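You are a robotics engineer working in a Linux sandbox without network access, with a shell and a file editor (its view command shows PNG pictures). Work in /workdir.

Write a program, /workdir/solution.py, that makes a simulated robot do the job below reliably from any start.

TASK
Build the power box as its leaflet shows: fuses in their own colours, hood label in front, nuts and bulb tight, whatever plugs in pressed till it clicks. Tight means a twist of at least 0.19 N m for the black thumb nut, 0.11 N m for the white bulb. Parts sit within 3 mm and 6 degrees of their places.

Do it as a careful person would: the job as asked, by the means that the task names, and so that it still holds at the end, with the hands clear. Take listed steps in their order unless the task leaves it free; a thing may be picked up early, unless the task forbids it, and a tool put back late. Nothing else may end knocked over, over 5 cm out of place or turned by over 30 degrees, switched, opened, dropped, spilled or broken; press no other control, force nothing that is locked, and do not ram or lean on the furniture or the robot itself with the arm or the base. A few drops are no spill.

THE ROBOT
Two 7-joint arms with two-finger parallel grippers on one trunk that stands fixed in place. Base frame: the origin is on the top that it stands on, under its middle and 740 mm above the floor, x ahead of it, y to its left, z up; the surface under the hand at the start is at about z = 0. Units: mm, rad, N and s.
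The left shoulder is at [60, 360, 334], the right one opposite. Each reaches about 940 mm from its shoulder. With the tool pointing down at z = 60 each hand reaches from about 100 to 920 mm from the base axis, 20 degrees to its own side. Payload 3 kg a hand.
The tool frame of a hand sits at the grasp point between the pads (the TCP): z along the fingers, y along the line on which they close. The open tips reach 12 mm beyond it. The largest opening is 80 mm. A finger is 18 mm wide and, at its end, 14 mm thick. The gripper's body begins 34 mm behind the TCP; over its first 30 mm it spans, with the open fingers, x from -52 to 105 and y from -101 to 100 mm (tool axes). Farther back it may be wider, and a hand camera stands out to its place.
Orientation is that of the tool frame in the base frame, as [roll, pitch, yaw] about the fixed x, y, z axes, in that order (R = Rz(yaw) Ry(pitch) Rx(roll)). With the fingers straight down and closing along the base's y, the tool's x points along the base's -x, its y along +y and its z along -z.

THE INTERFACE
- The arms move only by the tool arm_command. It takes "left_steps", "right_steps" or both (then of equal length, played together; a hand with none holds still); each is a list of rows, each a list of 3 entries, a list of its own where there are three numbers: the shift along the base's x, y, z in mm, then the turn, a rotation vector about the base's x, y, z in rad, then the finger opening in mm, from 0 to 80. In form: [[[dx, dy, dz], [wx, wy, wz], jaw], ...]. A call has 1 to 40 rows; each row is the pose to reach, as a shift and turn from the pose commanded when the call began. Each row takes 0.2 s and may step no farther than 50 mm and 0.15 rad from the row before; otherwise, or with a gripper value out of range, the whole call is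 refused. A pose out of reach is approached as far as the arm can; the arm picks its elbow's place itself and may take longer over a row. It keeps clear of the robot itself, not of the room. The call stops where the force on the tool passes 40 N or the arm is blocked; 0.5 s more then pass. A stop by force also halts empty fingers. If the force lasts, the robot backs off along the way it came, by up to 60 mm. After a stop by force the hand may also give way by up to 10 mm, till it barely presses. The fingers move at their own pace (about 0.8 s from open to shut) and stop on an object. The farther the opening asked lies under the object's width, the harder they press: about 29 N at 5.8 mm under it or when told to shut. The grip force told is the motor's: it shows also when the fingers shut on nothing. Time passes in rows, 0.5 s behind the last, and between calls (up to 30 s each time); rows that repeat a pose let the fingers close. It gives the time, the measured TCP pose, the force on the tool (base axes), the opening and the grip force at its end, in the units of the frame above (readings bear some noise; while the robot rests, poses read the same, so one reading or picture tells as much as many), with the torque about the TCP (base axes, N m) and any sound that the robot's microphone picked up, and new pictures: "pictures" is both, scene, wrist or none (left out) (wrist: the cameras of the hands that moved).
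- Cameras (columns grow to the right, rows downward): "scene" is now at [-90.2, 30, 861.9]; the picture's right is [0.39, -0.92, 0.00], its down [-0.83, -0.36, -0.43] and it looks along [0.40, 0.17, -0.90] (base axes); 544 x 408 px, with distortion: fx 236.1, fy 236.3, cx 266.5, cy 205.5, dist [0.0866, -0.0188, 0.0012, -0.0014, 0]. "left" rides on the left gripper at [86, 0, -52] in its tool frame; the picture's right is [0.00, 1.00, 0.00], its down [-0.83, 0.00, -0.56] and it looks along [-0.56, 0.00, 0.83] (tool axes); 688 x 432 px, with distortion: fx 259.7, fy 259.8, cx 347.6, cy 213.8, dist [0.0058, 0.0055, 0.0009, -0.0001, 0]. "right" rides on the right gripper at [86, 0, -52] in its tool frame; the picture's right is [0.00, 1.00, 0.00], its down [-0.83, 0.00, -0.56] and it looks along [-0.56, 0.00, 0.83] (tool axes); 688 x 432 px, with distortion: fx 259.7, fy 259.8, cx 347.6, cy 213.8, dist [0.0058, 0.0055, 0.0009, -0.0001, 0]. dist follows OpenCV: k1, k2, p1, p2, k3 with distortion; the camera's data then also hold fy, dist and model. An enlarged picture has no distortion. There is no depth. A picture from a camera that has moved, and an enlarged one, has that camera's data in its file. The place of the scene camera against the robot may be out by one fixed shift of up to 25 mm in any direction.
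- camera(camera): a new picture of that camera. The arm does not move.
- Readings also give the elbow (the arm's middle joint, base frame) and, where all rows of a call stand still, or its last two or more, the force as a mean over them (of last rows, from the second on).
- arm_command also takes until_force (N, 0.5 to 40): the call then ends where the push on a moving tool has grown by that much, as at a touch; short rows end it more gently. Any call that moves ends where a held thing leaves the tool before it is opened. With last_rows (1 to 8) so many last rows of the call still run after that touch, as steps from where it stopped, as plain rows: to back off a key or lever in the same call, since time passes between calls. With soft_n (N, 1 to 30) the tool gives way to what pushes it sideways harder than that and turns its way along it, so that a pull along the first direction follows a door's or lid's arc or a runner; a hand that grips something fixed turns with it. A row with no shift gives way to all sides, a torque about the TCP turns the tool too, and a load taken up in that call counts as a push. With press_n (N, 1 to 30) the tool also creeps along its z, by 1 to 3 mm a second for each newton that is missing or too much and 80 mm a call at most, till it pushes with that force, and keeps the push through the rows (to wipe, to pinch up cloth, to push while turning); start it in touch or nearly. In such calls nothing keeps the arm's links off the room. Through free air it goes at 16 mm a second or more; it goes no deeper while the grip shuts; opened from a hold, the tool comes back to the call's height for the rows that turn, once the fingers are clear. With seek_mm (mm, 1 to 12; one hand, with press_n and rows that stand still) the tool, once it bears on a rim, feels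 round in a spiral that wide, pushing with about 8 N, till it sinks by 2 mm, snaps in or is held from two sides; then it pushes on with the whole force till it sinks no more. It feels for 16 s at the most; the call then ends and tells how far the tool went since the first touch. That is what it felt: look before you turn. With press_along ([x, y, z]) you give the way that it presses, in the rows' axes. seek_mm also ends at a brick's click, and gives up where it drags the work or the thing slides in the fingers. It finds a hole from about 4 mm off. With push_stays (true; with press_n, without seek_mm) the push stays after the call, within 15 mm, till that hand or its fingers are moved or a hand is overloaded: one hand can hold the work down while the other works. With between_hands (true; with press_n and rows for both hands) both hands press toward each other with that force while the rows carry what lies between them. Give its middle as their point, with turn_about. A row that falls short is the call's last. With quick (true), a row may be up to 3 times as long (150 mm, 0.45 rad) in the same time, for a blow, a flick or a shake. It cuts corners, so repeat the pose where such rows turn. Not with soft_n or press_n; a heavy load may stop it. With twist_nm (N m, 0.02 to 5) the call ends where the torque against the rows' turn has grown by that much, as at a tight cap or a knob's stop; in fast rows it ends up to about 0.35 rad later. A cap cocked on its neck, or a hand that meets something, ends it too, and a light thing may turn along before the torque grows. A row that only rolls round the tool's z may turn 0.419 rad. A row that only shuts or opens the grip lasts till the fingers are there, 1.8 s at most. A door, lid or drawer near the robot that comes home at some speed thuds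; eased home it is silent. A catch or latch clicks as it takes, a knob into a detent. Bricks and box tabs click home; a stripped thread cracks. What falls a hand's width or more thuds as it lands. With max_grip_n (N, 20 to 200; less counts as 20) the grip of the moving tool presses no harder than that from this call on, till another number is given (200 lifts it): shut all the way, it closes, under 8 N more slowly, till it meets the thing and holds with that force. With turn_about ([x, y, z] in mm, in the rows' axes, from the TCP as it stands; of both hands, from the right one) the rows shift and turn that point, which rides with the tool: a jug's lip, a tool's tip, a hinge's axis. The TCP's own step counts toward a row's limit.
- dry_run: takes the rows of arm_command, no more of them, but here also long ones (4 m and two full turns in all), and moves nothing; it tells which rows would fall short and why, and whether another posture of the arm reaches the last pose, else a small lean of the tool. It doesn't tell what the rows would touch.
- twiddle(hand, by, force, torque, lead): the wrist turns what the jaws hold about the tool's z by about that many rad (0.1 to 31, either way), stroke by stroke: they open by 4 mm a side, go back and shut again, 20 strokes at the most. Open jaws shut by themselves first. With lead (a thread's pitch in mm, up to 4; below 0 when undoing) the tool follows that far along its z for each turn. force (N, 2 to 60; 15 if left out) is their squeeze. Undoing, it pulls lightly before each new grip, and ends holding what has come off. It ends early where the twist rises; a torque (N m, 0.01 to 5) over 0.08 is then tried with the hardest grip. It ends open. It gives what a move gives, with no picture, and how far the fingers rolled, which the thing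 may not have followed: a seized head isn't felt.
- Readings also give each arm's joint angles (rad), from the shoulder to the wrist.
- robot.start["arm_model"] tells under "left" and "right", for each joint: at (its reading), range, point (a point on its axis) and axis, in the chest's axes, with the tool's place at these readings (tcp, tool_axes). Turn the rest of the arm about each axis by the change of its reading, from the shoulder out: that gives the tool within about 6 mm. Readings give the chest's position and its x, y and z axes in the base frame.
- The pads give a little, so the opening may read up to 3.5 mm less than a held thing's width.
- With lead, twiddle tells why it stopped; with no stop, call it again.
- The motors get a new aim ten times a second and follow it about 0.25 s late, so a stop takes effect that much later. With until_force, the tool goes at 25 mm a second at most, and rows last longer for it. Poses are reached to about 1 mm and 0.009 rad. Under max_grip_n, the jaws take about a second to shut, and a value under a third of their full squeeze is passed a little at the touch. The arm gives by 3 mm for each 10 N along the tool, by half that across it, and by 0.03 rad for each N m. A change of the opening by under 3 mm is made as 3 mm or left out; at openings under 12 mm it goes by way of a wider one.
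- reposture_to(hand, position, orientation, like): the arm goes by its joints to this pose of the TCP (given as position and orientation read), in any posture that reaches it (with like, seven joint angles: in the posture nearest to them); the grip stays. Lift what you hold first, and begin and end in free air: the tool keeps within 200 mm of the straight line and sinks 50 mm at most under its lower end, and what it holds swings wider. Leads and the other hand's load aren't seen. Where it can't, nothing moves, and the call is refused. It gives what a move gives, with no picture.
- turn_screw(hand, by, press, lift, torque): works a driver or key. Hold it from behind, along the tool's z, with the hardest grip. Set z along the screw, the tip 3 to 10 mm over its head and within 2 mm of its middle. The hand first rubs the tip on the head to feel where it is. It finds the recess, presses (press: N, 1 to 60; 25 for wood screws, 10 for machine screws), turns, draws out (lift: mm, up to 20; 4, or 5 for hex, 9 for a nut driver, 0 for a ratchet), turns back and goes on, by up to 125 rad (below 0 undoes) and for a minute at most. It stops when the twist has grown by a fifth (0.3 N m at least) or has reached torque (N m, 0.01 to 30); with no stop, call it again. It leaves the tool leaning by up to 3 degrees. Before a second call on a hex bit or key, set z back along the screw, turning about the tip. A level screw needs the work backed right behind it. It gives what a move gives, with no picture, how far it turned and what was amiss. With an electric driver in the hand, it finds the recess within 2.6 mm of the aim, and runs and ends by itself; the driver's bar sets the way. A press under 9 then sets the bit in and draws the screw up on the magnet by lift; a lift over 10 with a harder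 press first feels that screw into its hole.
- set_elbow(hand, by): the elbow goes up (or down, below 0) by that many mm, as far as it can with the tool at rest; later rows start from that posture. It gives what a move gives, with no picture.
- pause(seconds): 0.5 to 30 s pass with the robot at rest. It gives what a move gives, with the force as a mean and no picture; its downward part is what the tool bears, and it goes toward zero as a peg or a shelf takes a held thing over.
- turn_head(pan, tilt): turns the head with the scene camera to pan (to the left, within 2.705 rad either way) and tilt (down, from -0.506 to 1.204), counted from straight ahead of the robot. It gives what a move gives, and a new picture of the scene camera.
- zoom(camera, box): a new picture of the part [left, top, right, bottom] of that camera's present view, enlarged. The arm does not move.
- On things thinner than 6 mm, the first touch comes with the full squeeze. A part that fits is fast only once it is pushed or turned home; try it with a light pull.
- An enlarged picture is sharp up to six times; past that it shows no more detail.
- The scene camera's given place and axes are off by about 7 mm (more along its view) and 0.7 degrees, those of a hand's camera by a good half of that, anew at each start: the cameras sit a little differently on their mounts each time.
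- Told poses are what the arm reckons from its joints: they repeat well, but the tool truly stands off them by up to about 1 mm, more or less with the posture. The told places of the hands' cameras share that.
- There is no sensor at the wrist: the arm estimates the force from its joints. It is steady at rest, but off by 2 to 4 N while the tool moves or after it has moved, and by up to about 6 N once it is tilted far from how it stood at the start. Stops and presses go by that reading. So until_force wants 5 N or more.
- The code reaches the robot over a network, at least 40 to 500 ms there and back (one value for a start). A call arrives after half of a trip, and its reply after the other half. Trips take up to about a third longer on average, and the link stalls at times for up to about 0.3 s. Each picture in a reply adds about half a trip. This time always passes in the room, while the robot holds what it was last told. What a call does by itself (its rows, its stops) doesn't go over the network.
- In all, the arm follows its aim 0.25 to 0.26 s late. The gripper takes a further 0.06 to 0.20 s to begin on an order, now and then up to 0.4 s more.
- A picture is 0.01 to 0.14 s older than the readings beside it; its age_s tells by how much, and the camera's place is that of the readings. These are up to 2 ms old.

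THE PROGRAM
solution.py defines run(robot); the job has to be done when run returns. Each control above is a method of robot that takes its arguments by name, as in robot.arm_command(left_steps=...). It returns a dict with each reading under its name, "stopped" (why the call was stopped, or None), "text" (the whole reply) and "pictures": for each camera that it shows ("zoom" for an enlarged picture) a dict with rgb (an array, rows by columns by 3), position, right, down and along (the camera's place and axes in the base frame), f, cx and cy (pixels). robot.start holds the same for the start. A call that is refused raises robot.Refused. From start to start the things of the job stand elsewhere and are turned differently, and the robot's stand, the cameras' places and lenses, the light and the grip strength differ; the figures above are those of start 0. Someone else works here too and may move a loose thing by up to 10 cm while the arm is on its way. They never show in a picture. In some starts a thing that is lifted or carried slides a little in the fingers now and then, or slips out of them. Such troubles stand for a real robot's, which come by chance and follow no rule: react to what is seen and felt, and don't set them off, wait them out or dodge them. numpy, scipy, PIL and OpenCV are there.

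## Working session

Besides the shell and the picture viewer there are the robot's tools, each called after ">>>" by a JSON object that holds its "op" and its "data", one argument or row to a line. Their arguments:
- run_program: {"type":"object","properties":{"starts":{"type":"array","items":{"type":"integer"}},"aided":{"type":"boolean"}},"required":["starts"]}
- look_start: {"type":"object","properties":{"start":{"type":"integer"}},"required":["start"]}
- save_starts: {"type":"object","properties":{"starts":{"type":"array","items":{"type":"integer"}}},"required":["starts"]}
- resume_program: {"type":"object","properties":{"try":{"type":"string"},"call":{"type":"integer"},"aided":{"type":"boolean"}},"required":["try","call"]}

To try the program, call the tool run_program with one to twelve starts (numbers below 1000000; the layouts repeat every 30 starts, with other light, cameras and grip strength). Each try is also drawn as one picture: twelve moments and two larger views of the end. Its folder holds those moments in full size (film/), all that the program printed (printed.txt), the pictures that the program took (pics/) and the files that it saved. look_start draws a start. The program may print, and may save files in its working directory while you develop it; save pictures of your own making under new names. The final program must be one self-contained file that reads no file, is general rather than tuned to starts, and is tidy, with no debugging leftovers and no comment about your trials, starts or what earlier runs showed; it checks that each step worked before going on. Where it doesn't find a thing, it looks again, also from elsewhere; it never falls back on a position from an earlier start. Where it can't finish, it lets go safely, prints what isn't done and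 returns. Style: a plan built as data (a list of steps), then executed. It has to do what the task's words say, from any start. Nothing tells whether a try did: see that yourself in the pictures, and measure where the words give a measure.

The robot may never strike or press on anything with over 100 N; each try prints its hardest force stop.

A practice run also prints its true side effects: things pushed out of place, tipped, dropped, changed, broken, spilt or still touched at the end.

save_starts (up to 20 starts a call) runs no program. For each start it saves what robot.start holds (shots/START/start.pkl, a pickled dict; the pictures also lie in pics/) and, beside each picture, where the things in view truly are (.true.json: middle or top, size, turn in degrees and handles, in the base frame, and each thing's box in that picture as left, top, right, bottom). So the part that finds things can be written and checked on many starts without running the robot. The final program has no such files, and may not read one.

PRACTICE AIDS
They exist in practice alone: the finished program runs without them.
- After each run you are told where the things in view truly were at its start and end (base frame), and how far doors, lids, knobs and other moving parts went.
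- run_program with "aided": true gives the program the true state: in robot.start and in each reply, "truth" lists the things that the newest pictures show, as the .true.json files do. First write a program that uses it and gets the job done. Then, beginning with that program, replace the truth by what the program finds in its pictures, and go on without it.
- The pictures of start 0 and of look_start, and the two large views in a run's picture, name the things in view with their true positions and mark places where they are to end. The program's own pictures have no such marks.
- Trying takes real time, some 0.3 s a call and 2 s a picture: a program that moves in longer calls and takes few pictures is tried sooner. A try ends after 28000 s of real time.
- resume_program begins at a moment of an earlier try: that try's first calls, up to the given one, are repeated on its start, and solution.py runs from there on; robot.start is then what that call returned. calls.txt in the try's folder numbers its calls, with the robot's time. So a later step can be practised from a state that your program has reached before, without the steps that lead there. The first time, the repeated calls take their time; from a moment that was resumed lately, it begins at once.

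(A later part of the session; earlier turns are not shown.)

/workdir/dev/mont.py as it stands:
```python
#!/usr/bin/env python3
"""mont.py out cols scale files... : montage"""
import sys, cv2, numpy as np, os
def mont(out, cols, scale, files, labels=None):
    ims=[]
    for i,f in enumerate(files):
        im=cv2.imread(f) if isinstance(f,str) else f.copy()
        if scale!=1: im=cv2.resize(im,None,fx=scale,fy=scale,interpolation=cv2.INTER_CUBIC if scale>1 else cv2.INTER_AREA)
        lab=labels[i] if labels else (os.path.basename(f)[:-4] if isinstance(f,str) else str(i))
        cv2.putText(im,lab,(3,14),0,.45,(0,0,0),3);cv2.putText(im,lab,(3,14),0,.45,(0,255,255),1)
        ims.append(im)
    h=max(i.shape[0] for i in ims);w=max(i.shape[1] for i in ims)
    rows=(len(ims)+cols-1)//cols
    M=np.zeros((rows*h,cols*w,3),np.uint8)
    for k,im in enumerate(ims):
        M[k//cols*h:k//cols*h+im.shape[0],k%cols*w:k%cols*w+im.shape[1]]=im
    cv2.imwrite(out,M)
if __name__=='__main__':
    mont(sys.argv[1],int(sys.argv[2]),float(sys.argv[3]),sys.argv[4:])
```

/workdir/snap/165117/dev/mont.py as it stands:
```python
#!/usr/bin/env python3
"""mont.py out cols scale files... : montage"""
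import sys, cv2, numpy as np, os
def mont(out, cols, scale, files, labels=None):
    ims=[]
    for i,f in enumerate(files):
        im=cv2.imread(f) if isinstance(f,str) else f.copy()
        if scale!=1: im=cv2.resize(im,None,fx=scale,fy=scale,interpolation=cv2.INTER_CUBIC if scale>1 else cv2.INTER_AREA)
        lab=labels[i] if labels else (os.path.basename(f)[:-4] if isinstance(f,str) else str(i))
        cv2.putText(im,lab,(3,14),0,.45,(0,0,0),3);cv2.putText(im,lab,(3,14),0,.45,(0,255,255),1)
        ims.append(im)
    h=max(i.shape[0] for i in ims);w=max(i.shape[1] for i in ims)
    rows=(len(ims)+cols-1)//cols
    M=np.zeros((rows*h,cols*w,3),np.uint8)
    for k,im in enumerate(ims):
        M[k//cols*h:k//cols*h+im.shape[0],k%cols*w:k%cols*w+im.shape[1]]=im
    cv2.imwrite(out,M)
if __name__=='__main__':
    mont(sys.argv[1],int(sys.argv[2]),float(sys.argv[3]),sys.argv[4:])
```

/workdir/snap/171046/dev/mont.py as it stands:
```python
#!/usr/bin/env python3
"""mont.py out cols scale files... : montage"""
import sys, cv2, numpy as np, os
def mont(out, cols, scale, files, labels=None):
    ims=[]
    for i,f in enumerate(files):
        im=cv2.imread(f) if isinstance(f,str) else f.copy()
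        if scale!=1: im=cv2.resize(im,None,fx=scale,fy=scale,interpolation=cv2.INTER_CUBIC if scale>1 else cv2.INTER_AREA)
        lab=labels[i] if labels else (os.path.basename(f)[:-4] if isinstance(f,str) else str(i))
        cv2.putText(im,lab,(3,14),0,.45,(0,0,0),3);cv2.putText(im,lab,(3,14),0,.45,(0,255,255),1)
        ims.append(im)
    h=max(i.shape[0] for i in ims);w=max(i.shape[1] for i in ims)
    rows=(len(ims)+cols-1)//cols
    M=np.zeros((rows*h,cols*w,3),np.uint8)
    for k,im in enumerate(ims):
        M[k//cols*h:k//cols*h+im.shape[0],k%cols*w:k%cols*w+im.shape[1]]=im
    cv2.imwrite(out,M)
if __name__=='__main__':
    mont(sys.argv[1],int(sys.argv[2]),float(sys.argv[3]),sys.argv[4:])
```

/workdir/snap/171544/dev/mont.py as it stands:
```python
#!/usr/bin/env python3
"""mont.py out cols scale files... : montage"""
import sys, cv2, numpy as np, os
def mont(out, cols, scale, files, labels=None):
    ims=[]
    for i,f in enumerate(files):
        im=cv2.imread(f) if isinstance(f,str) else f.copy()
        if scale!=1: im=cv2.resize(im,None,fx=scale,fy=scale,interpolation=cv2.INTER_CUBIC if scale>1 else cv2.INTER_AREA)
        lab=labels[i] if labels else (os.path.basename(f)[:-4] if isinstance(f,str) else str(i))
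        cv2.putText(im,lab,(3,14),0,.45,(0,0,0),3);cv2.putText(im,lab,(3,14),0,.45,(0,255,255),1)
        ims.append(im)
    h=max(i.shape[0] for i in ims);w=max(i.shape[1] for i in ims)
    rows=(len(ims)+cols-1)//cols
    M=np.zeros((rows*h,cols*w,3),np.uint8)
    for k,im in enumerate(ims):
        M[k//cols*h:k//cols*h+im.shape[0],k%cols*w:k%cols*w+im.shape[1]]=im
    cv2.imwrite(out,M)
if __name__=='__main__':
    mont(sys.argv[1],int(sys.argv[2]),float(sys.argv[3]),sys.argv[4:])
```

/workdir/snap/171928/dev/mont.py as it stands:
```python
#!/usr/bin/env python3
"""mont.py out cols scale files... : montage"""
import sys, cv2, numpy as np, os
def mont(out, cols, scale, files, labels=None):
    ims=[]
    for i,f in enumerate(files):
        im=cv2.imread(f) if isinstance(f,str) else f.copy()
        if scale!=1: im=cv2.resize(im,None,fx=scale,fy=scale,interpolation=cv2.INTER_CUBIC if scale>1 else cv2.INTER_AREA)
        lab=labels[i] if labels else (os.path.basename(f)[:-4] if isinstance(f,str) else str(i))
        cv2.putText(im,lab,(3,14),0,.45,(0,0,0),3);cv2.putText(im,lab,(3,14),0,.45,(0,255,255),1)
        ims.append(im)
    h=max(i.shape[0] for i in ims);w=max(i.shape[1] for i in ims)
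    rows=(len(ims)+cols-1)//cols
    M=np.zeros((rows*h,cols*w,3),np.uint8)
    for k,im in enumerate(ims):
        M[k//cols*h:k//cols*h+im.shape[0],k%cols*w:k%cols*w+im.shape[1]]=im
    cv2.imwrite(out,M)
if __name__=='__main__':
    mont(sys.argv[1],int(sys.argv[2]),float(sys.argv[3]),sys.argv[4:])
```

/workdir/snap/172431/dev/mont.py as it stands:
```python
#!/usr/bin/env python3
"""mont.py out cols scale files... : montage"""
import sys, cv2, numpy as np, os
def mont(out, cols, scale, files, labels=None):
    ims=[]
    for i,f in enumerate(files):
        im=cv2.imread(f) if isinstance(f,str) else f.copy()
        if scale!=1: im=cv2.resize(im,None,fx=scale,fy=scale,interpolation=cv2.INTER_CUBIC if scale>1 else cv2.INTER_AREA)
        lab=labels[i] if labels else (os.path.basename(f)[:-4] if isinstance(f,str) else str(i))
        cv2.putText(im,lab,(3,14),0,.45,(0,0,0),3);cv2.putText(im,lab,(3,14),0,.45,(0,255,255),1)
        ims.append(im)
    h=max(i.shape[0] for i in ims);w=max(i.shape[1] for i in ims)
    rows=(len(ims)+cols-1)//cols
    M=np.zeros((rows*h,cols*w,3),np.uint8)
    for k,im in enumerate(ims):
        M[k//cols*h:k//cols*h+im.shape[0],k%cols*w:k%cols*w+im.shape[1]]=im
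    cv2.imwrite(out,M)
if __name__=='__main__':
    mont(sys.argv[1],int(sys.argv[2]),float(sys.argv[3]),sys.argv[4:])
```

```bash
cd /workdir && ls runs/051_start198/pics | grep png | sed -n 28,50p | tr '\n' ' '; P=runs/051_start198/pics; rm -f dev/v/a.png; python dev/mont.py dev/v/a.png 4 0.46 $(ls $P/*.png | sed -n 30,45p)
```

```text
046_zoom.png 049_zoom.png 061_zoom.png 062_zoom.png 063_zoom.png 064_zoom.png 069_zoom.png 072_zoom.png 081_zoom.png 085_zoom.png 090_zoom.png 091_zoom.png 094_zoom.png 101_zoom.png 106_zoom.png 107_zoom.png 116_zoom.png 122_zoom.png 126_zoom.png 129_zoom.png 136_zoom.png 140_zoom.png 141_zoom.png 
```

View /workdir/dev/v/a.png

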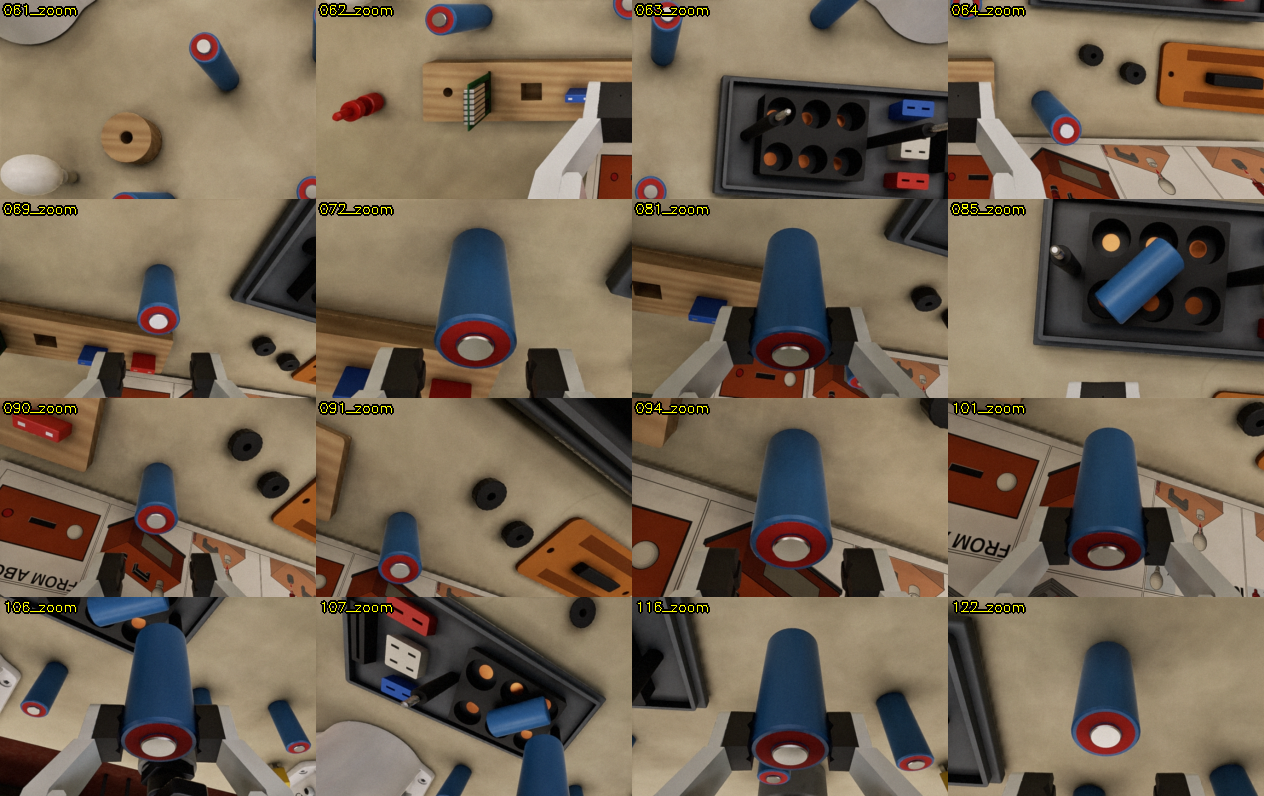

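```bash
cd /workdir && for d in runs/04[0-9]_* runs/05*; do n=$(grep -c "slipped out" $d/printed.txt 2>/dev/null); echo -n "${d#runs/}:$n "; done; echo; grep -h "slipped out" runs/0[3-5]*/printed.txt | sed 's/.*: the//' | sort | uniq -c; head -30 runs/051_start203/printed.txt
```

```text
040_start120:0 040_start121:2 040_start122:3 040_start123:0 040_start124:2 040_start125:0 040_start127:0 040_start138:3 040_start141:0 040_start143:0 041_start120:0 041_start121:0 041_start122:0 041_start124:0 041_start125:0 041_start127:0 041_start141:0 041_start143:0 042_start121:0 042_start122:0 042_start123:4 042_start124:2 042_start138:0 042_start139:1 042_start140:0 042_start141:1 042_start143:1 042_start144:1 043_start143:0 044_start143:0 045_start143:0 046_start143:0 047_start143:2 048_start143:0 049_start143:0 050_start153:0 050_start158:0 050_start160:0 050_start168:0 050_start169:0 050_start170:0 050_start176:1 050_start177:0 050_start178:0 050_start179:0 051_start181:0 051_start183:4 051_start185:0 051_start189:1 051_start190:1 051_start191:3 051_start192:0 051_start198:4 051_start199:0 051_start203:3 
      1     raise Setback(f"the {thing.kind.name} slipped out of the fingers")
      5  blue fuse slipped out of the fingers
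     20  cell slipped out of the fingers
      3  charger board slipped out of the fingers
      2  contact plate slipped out of the fingers
      1  hood slipped out of the fingers
      1  plug slipped out of the fingers
      3  relay slipped out of the fingers
      4  thumb nut slipped out of the fingers
done: cell 1 into its well
done: cell 2 into its well
done: cell 3 into its well
done: cell 4 into its well
done: cell 5 into its well
done: cell 6 into its well
done: red fuse into the red holder
blue fuse into the blue holder: the blue fuse is stuck in the rack
blue fuse into the blue holder: the blue fuse is stuck in the rack
blue fuse into the blue holder: the blue fuse is stuck in the rack
blue fuse into the blue holder: the blue fuse is stuck in the rack
blue fuse into the blue holder: the blue fuse is stuck in the rack
blue fuse into the blue holder: the blue fuse is stuck in the rack
blue fuse into the blue holder: the blue fuse is stuck in the rack
blue fuse into the blue holder: the blue fuse is stuck in the rack
blue fuse into the blue holder: the blue fuse is stuck in the rack
blue fuse into the blue holder: the blue fuse is stuck in the rack
blue fuse into the blue holder: the blue fuse is stuck in the rack
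blue fuse into the blue holder: the blue fuse is stuck in the rack
blue fuse into the blue holder: the blue fuse is stuck in the rack
blue fuse into the blue holder: the blue fuse slipped out of the fingers
blue fuse into the blue holder: the rack isn't where it was
blue fuse into the blue holder: the arm didn't get where it was sent
blue fuse into the blue holder: the rack isn't where it was
blue fuse into the blue holder: the blue fuse isn't where it was
blue fuse into the blue holder: the blue fuse lies otherwise than was thought
blue fuse into the blue holder: the blue fuse lies otherwise than was thought
blue fuse into the blue holder: the blue fuse lies otherwise than was thought
blue fuse into the blue holder: the arm didn't get where it was sent
blue fuse into the blue holder: the blue fuse slipped out of the fingers
```

View /workdir/runs/051_start203/film.png

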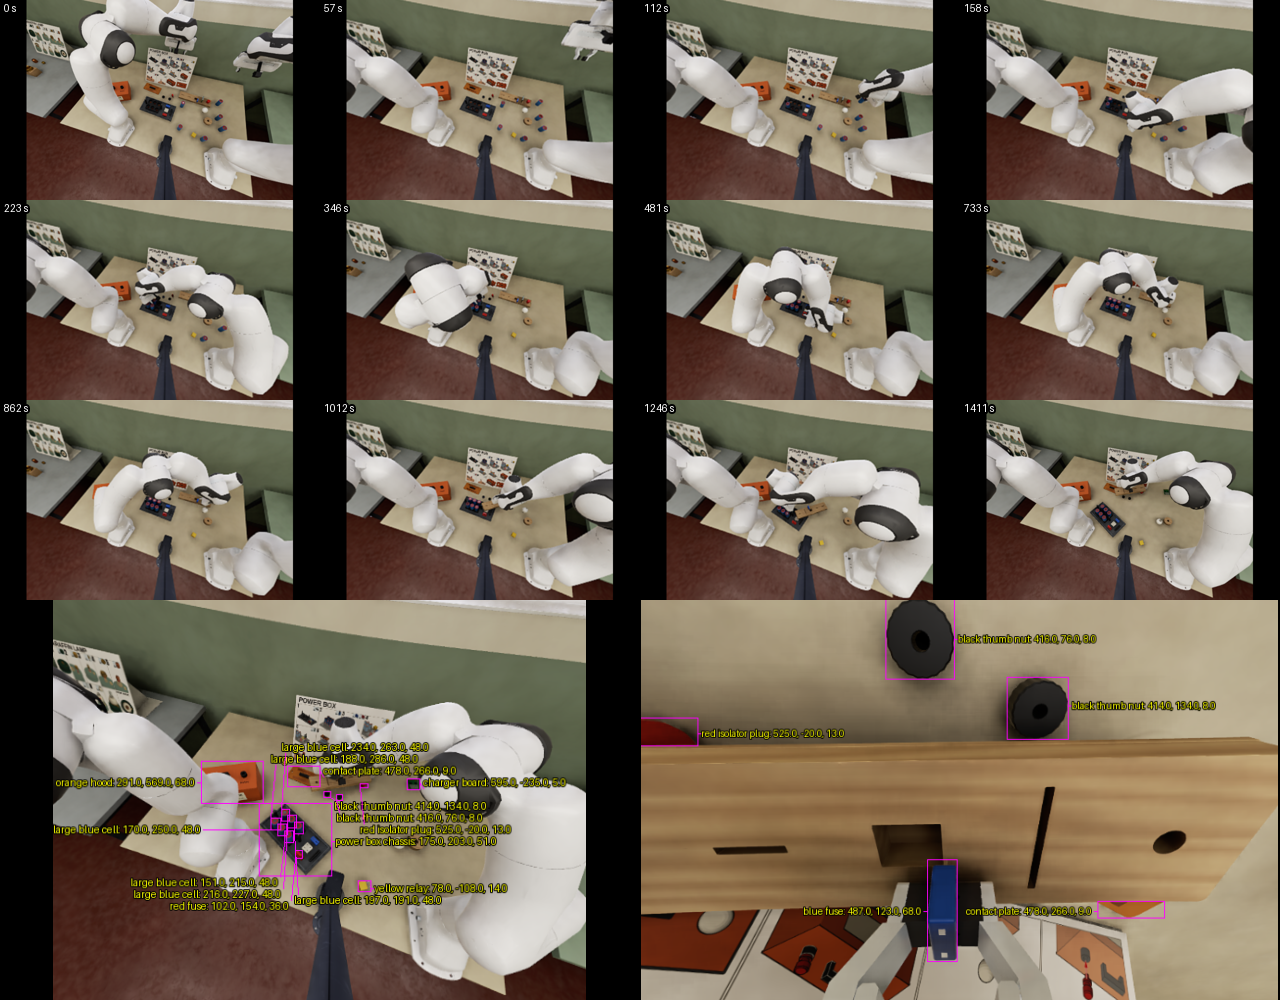

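```bash
cd /workdir && for d in runs/0[2-5]*; do [ -f $d/log.txt ] && grep -B3 "SETBACK.*slipped out" $d/log.txt | grep -E "^[0-9]+ " | tail -n 40 | awk -v d=${d#runs/} '{print d, $0}' | grep -E "left the|w 0\.|w 1\.[0-4]" | cut -c1-175; done | head -40
```

```text
035_start106 494 arm_co r 2x(0.0 0.0 50.0 r0.0 j0) -> t 650.0 445.0 -187.6 106.8 F 0.6 -0.6 -0.5 w 29.2 0.1 stopped in row 2 (right hand): the held thing left the tool; the co
040_start121 149 arm_co r 2x(0.0 0.0 50.0 r0.0 j0) -> t 192.2 587.7 -522.9 110.7 F 2.2 -1.6 0.6 w 0.0 27.8 stopped in row 2 (right hand): the held thing left the tool; the com
040_start121 860 arm_co r 18x(-0.3 -0.2 -52.7 r0.2 j0) until_force=6 -> t 1190.9 628.1 -482.5 31.4 F -0.6 -0.3 0.2 w 22.7 0.0 stopped in row 11 (right hand): the held thing le
040_start122 76 arm_co r 2x(0.0 0.0 50.0 r0.0 j0) -> t 97.5 148.5 167.9 110.2 F 1.3 1.1 -0.9 w 0.0 25.2 stopped in row 2 (right hand): the held thing left the tool; the comman
040_start122 122 arm_co r 2x(0.0 0.0 50.0 r0.0 j0) -> t 149.4 236.8 76.9 110.0 F 1.9 1.1 0.2 w 0.0 24.4 stopped in row 2 (right hand): the held thing left the tool; the comman
040_start122 198 arm_co r 2x(0.0 0.0 50.0 r0.0 j0) -> t 250.4 640.4 -3.3 105.8 F 1.0 2.0 -0.4 w 0.0 24.6 stopped in row 2 (right hand): the held thing left the tool; the comma
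040_start124 168 repost r  -> t 215.5 223.7 57.1 144.0 F 0.6 0.1 -0.4 w 0.0 28.4 stopped (right hand): the held thing left the tool; the commanded pose is now the measured one
040_start124 339 arm_co r 4x(0.0 0.0 135.0 r0.0 j0) -> t 457.8 554.6 -37.6 202.1 F -0.8 -0.6 -1.4 w 0.0 29.6 heard: thud stopped in row 4 (right hand): the held thing left the
040_start138 81 repost r  -> t 127.3 178.8 84.3 136.4 F -1.6 0.1 0.2 w 0.0 25.8 stopped (right hand): the held thing left the tool; the commanded pose is now the measured one 
040_start138 129 repost r  -> t 193.5 404.3 131.0 128.0 F 0.3 -0.1 -0.4 w 0.0 27.0 stopped (right hand): the held thing left the tool; the commanded pose is now the measured o
040_start138 206 arm_co r 2x(0.0 0.0 65.0 r0.0 j0) -> t 319.3 97.1 222.7 170.2 F -1.3 -0.4 -1.1 w 0.0 28.4 heard: thud stopped in row 2 (right hand): the held thing left the t
042_start123 513 arm_co r 2x(-0.7 -0.1 59.4 r0.0 j0) -> t 660.4 258.7 394.3 130.5 F 1.3 -2.1 -1.5 w 0.0 21.8 stopped in row 2 (right hand): the force on the tool passed its li
042_start123 602 arm_co r 2x(0.0 0.0 50.0 r0.0 j0) -> t 790.0 257.8 396.7 163.4 F 0.7 -1.0 1.4 w 0.0 22.5 stopped in row 2 (right hand): the held thing left the tool; the comm
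042_start123 620 arm_co r 2x(0.0 0.0 50.0 r0.0 j0) -> t 816.5 254.2 395.8 162.7 F 1.8 -1.4 -2.1 w 0.0 23.0 stopped in row 2 (right hand): the held thing left the tool; the com
042_start123 638 repost r  -> t 843.5 248.4 381.1 156.0 F 1.9 -1.7 -1.9 w 0.0 22.5 stopped (right hand): the held thing left the tool; the commanded pose is now the measured o
042_start124 141 repost r  -> t 175.6 515.2 -223.3 113.7 F 0.1 -0.1 -0.8 w 0.0 27.3 stopped (right hand): the held thing left the tool; the commanded pose is now the measured 
042_start124 422 arm_co l 2x(0.0 0.0 50.0 r0.0 j0) -> t 546.8 455.0 418.5 71.1 F -2.0 1.7 -0.4 w 39.9 0.1 stopped in row 2 (left hand): the held thing left the tool; the comma
042_start139 390 repost r  -> t 491.0 310.0 288.2 152.4 F -0.8 -0.3 0.0 w 9.8 0.1 stopped (right hand): the held thing left the tool; the commanded pose is now the measured on
042_start141 734 repost r  -> t 988.3 518.4 -302.6 175.1 F 0.6 2.4 0.8 w 0.0 28.7 heard: thud stopped (right hand): the held thing left the tool; the commanded pose is now the
042_start143 706 repost l  -> t 686.4 222.3 -13.8 106.1 F 0.3 0.0 -0.9 w 0.0 29.3 stopped (left hand): the held thing left the tool; the commanded pose is now the measured one
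042_start144 365 arm_co r 2x(0.0 0.0 50.0 r0.0 j0) -> t 538.4 497.5 79.7 81.1 F 0.5 -0.1 -0.8 w 0.0 24.7 stopped in row 2 (right hand): the held thing left the tool; the comma
050_start176 344 arm_co r 2x(0.1 0.1 50.1 r0.0 j0) -> t 518.3 407.7 210.5 82.2 F 0.0 0.8 -2.5 w 0.0 28.1 stopped in row 2 (right hand): the held thing left the tool; the comma
```

```bash
cd /workdir && cat src/40_parts.py
```

```text
# ---------------------------------------------------------------------------
# The gripper, in its tool frame
# ---------------------------------------------------------------------------

def slab(x, y, z):
    """A level rectangle between two pairs of bounds."""
    return ring(np.mean(x), np.mean(y), z, np.ptp(x), np.ptp(y))


def loft(*rings):
    return Solid(rings, None, edges=False)


FINGER = Shape([loft(slab((-8.8, 9), (0, 15), -6.4), slab((-8.8, 9), (0, 14.2), 9.5), slab((-7, 7), (0, 13), 11.3)),
                loft(slab((-10.4, 10.4), (15, 24), -21.3), slab((-9, 9), (8, 15.4), -6.4)),
                loft(slab((-11.4, 11.4), (11.5, 26.5), -36), slab((-11.4, 11.4), (11.5, 26), -22))])
PALM = Shape([loft(slab((-32, 32), (-101, 101), -110), slab((-32, 32), (-101, 101), -85),
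                   slab((-21, 21), (-101, 101), -60), slab((-14, 14), (-100, 100), -34)),
              loft(slab((-52, -28), (-16, 16), -84), slab((-52, -28), (-16, 16), -46)),
              loft(slab((73, 110), (-16, 16), -87), slab((73, 110), (-16, 16), -47)),
              loft(slab((28, 82), (-12, 12), -100), slab((28, 82), (-12, 12), -70)),
              lathe(0, 0, [(46, -200), (46, -110)], None, 12, edges=False)])
HAND_BALLS = np.array([*((0, y, z, 21) for y in (-80, -40, 0, 40, 80) for z in (-53, -93)), (91, 0, -65, 15),
                       (57, 0, -86, 19), (-27, 0, -62, 28), *((0, 0, z, 44) for z in (-138, -195, -245)),
                       (0, 29, 6, 8), (0, -29, 6, 8), (0, 34, -28, 12), (0, -34, -28, 12)])
FINGER_SKIN, PALM_SKIN = FINGER.skin(4), PALM.skin(11)
PAD = np.array([(x, 0, z) for x in np.arange(-8.5, 9) for z in np.arange(-6, 11.3)])
FINGER_EDGES = np.array([
    [(9.0, 9.37, 9.1), (9.11, 9.32, -6.4)], [(8.05, 0.59, 9.77), (8.98, 14.2, 9.36)],
    [(8.98, 14.2, 9.36), (9.14, 14.25, -6.38)], [(9.12, 7.94, -6.42), (-7.87, 7.97, -6.38)],
    [(-7.87, 7.97, -6.38), (-7.94, 0.29, -6.15)], [(9.12, 7.94, -6.42), (10.52, 16.61, -21.57)],
    [(9.14, 15.41, -6.13), (10.41, 24.06, -21.03)], [(11.39, 11.62, -23.57), (10.88, 15.91, -23.32)]])


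def finger_frames(opening):
    return [flat(0, opening / 2), flat(0, -opening / 2, yaw=180)]


def finger_lines(opening):
    one = FINGER_EDGES + Y * opening / 2
    return Lines(*np.concatenate([one, one * (1, -1, 1)]).transpose(1, 0, 2))


# ---------------------------------------------------------------------------
# The parts; each frame sits under the middle of the part as it stands when built in
# ---------------------------------------------------------------------------

ROUND = 24
DEPTHS = (0, 4, 8, 11, 13, 15, 17)


@dataclass(frozen=True)
class Grip:
    """The pads close across `width`, along the bearing `across` of the part.

    `height` is where they hold it from straight above, `slanted` where they may hold it at a slant, and
    `depths` how far back from those places they may stay. On a ball they may also be rolled."""
    across: float
    width: float
    height: float
    slanted: tuple = ()
    depths: tuple = (0, 4, 8)
    rolls: tuple = (0,)


@dataclass(eq=False)
class Kind:
    """`symmetry` counts the like poses in a full turn about z; `lying` lists the other ways to rest on a table;
    `perch` is how high it stands in its holder, and a `shaky` one is better put down lying.
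    After the turn `twin` it looks nearly the same; if that is `subtle`, it shows only from very near."""
    name: str
    solids: list
    colour: str
    symmetry: int = 1
    grips: tuple = ()
    lying: tuple = ()
    perch: float = 0
    shaky: bool = False
    twin: np.ndarray = None
    subtle: bool = False

    @cached_property
    def radius(self):
        return np.linalg.norm(np.ptp(np.vstack([s.rings.reshape(-1, 3) for s in self.solids]), axis=0)) / 2

    @cached_property
    def shape(self):
        return Shape(self.solids, np.clip(self.radius / 40, 0.7, 2.5))

    @cached_property
    def middle(self):
        return (self.shape.corners.min(0) + self.shape.corners.max(0)) / 2

    @cached_property
    def skin(self):
        return self.shape.skin(np.clip(self.radius / 8, 5, 12))

    @cached_property
    def spins(self):
        return [flat(0, 0, yaw=360 * k / self.symmetry) for k in range(self.symmetry)]

    @cached_property
    def holds(self):
        """The ways to hold it from straight above, and all ways to hold it."""
        return [Holds(self, list(possible_holds(self, slanted))) for slanted in (False, True)]

    @cached_property
    def paint(self):
        """Points on the bare coloured faces: their places, normals and indices into COLOURS."""
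        patches = []
        for index, solid in enumerate(self.solids):
            if solid.colour in COLOURS:
                points, normals = solid.surface(min(self.radius / 7, 15))
                bare = self.shape.gaps(points + 0.4 * normals) > 0
                for mark in (s for s in self.solids[index + 1:] if s.mark):
                    planes = mark.faces()[2]
                    bare &= ((points - 0.5 * normals) @ planes[:, :3].T > planes[:, 3]).any(1)
                patches.append(np.c_[points, normals, np.full(len(points), list(COLOURS).index(solid.colour))][bare])
        patches = np.vstack(patches)
        return patches[:, :3], patches[:, 3:6], patches[:, 6].astype(int)

    @cached_property
    def heart(self):
        """The middle of the faces in its main colour."""
        return self.paint[0][self.paint[2] == list(COLOURS).index(self.colour)].mean(0)

    def plain(self, frame):
        """The like pose of a round part that has its x level and its y rising; any other part's as it is."""
        if self.symmetry != ROUND or abs(frame.R[2, 2]) > 0.9999:
            return frame
        return frame @ flat(0, 0, yaw=np.degrees(np.arctan2(-frame.R[2, 0], frame.R[2, 1])))

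    def nearest(self, frame, other):
        """Of the poses that are like `frame`, the one that is turned least from the other."""
        R, pitch = frame.R.T @ other.R, 360 / self.symmetry
        yaw = np.degrees(np.arctan2(R[1, 0] - R[0, 1], R[0, 0] + R[1, 1]))
        return frame @ flat(0, 0, yaw=yaw if self.symmetry == ROUND else pitch * round(yaw / pitch))

    def alike(self, a, b, mm, degrees=12):
        """Whether two poses of the part differ by less than this, at its middle."""
        return (a @ Frame(self.middle)).is_near(self.nearest(b, a) @ Frame(self.middle), mm, degrees)

    def twin_of(self, frame):
        return frame @ Frame(self.middle, self.twin) @ Frame(-self.middle)

    def lowest(self, frame):
        return frame(self.shape.corners)[:, 2].min()

    def resting(self, x, y, R, level=0.0):
        """The part turned by R, with its middle over (x, y) and its lowest point on the level."""
        return Frame((*((x, y) - (R @ self.middle)[:2]), level - (self.shape.corners @ R[2]).min()), R)


def both(make):
    return [make(side) for side in (-1, 1)]


def fuse(colour):
    return Kind(f"{colour} fuse", [
        block(0, 0, 29, 9, 12, 34, colour, 1), *both(lambda s: block(8.5 * s, 0, 7.8, 1.5, 0, 12, "mirror")),
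        *both(lambda s: slot(8.5 * s, 0, 4, 2.4, 34, "mirror"))], colour, 2,
        (Grip(90, 9, 27, (23,)), Grip(0, 29, 27, (17, 22, 27), DEPTHS)), (about(X, 90), about(Y, 90)), 8, True)


WELLS = [(x, y) for x in (-80, -40, 0) for y in (-26, 26)]
STUDS = (-112, 32)
GLOBE = [(22.5 * np.cos(a), 43.5 + 22.5 * np.sin(a)) for a in np.radians(np.arange(-60, 85, 12))]

CHASSIS = Kind("chassis", [
    block(0, 0, 288.2, 143.9, 0, 14, "steel", 3), slot(0, 0, 276.5, 132.5, 22, corner=2), slot(0, 0, 268.2, 124.1, 22),
    *both(lambda s: block(136.2 * s, 0, 4, 131, 14, 22, "dark", edges=False)),
    *both(lambda s: block(0, 64.1 * s, 275, 4, 14, 22, "dark", edges=False)),
    block(-40, 0, 120, 94, 14, 32, "dark", 3), *(circle(x, y, 16.6, 32) for x, y in WELLS),
    *(lathe(x, 0, [(6.9, 14), (6.9, 81.5)], "dark") for x in STUDS),
    *(lathe(x, 0, [(3, 81.5), (3, 99), (2.8, 100.5)], "steel") for x in STUDS),
    block(78, -42, 36, 18, 14, 30, "red", 2), block(78, 42, 36, 18, 14, 30, "blue", 2),
    *(slot(78 + x, y, 8.9, 2.5, 30) for x in (-8.5, 8.5) for y in (-42, 42)),
    block(78, 0, 32.1, 32.1, 14, 30, "white", 2), *(slot(78 + x, y, 7.1, 2.5, 30) for x in (-8, 8) for y in (-8, 8)),
    block(119.1, 0, 11.4, 57, 14, 29.8, "dark"), slot(119.1, 0, 2.5, 48.6, 29.8)], "dark", twin=about(Z, 180))
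CELL = Kind("cell", [
    lathe(0, 0, [(16, 0), (16, 65.3), (15.3, 66)], "blue"), circle(0, 0, 13.5, 66, "red"),
    lathe(0, 0, [(6.5, 66), (6.5, 68)], "steel")], "blue", ROUND, (Grip(0, 32, 61, (56, 45, 33), (0, 4)),),
    (about(X, 90), about(X, 180)), twin=about(X, 180))
RED_FUSE, BLUE_FUSE = fuse("red"), fuse("blue")
RELAY = Kind("relay", [
    block(0, 0, 28, 28, 12, 38.5, "yellow", 1),
    *(block(x, y, 6.3, 1.5, 0, 12, "mirror") for x in (-8, 8) for y in (-8, 8))], "yellow", 2,
    (Grip(90, 28, 32, (27,)), Grip(0, 28, 32, (27,)), Grip(90, 28, 39)), (about(X, 90), about(Y, 90)),
    twin=about(Z, 90), subtle=True)
BOARD = Kind("charger board", [
    block(0, 0, 1.8, 47.5, 0, 58, "green"), block(0, 0, 9.6, 35.6, 36.4, 56.8, "mirror"),
    *both(lambda s: slot(3 * s, 0, 3.6, 35.6, 56.8, "white", edges=False))], "white", 2,
    (Grip(0, 9.6, 51, (47,)), Grip(90, 47.5, 51, (45, 35, 53), DEPTHS), Grip(0, 9.6, 56)),
    (about(Y, 84), about(X, 90)), 5, True)
PLATE = Kind("contact plate", [
    block(0, 0, 168, 80, 0, 6, "orange", 10), block(0, 0, 59, 13, 6, 18, "dark", 1),
    *both(lambda s: circle(72 * s, 0, 3.5, 6)), *both(lambda s: slot(0, 26 * s, 108, 14, 6))], "orange", 2,
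    (Grip(90, 13, 19, (21,), (0, 2)), Grip(0, 59, 19, (21,), (0, 2))))
NUT = Kind("thumb nut", [
    lathe(0, 0, [(12.4, 3.5), (12.4, 15)], "dark"), circle(0, 0, 3.1, 15),
    lathe(0, 0, [(7, 0), (7, 3.5)], "dark")], "dark", ROUND, (Grip(0, 25, 15, (9,), DEPTHS),),
    (about(X, 90), about(X, 180)), twin=about(X, 180))
HOOD = Kind("hood", [
    block(0, 0, 283.4, 139.6, 0, 105, "orange"), block(0, 0, 69.5, 14, 122.5, 135, "dark", 1),
    *both(lambda s: block(30 * s, 0, 9, 12, 105, 122.5, "dark", edges=False)),
    lathe(-92, 0, [(14, 105), (14, 124.5)], "white"), circle(-92, 0, 9, 124.5),
    lathe(92, 0, [(13, 105), (13, 121.5)], "dark"), circle(92, 0, 7.5, 121.5)], "orange", 1,
    (Grip(90, 14, 130, (129,), (0, 4)), Grip(0, 69.5, 130, (129,), (0, 4))), perch=14, twin=about(Z, 180))
PLUG = Kind("plug", [
    lathe(0, 0, [(4.75, 0), (4.75, 13)], "red"), lathe(0, 0, [(12, 13), (12, 19)], "red"),
    lathe(0, 0, [(7.3, 19), (7.3, 26.5)], "red"),
    lathe(0, 0, [(11.5, 26.5), (12.8, 28), (12.8, 40.3), (11.3, 42)], "red")], "red", ROUND,
    (Grip(0, 25.5, 36, (33, 29)),), (about(X, 86), about(X, 180)), 6, True, about(X, 180))
BULB = Kind("bulb", [
    lathe(0, 0, [(6, 0), (6, 14)], "mirror"), lathe(0, 0, [(9, 14), (11, 24)], "white"), lathe(0, 0, GLOBE, "white")],
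    "white", ROUND, (Grip(0, 45, 46, (43.5,), (2,), (0, -25, 25, -50, 50)),), (about(X, 68),), 6, True)
RACK = Kind("rack", [
    block(0, 0, 280, 70, 0, 20, "wood", 3), slot(10, 0, 24, 20, 20), circle(110, 0, 5.1, 20),
    *(slot(x, 0, 26, 2.7, 20) for x in (-110, -50)), slot(60, 0, 2.7, 49.5, 20)], "wood")
STAND = Kind("bulb stand", [lathe(0, 0, [(30, 0), (30, 22)], "wood"), circle(0, 0, 7, 22)], "wood", ROUND)
LEAFLET = Kind("leaflet", [
    Solid([slab((0.571 * z, 190 - 0.11 * z), (-211, 211), z) for z in np.linspace(0, 266, 12)], "card", edges=False),
    slot(0, 0, 306, 422, 0, "print").at(Frame((76, 0, 133), about(Y, -60.3)))], "print")
MOUNTS = Kind("robot's feet", [
    lathe(0, 0, [(53, 0), (53, 48)], "steel", edges=False), block(-20, 0, 156, 62, 0, 102, "steel", edges=False),
    *both(lambda s: block(18, 360 * s, 226, 190, 0, 18, "steel", 40, edges=False)),
    *both(lambda s: block(25, 360 * s, 210, 150, 0, 70, "steel", 50, edges=False))], "steel")
COLUMNS = [*both(lambda s: lathe(60, 360 * s, [(70, 0), (70, 300)], "steel")), block(-20, 0, 80, 50, 100, 400, "steel")]

# The robot's fixed bodies as rods (end, end, radius), with the berth that it gives them.
TRUNK = [((3, 0, 100), (-175, 0, 860), 21), ((-60, 0, 75), (10, 0, 75), 38), ((0, 0, 0), (0, 0, 20), 62),
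         *both(lambda s: ((59, 360 * s, 0), (59, 360 * s, 102), 112)),
         *both(lambda s: ((60, 360 * s, 140), (60, 360 * s, 334), 68))]
```

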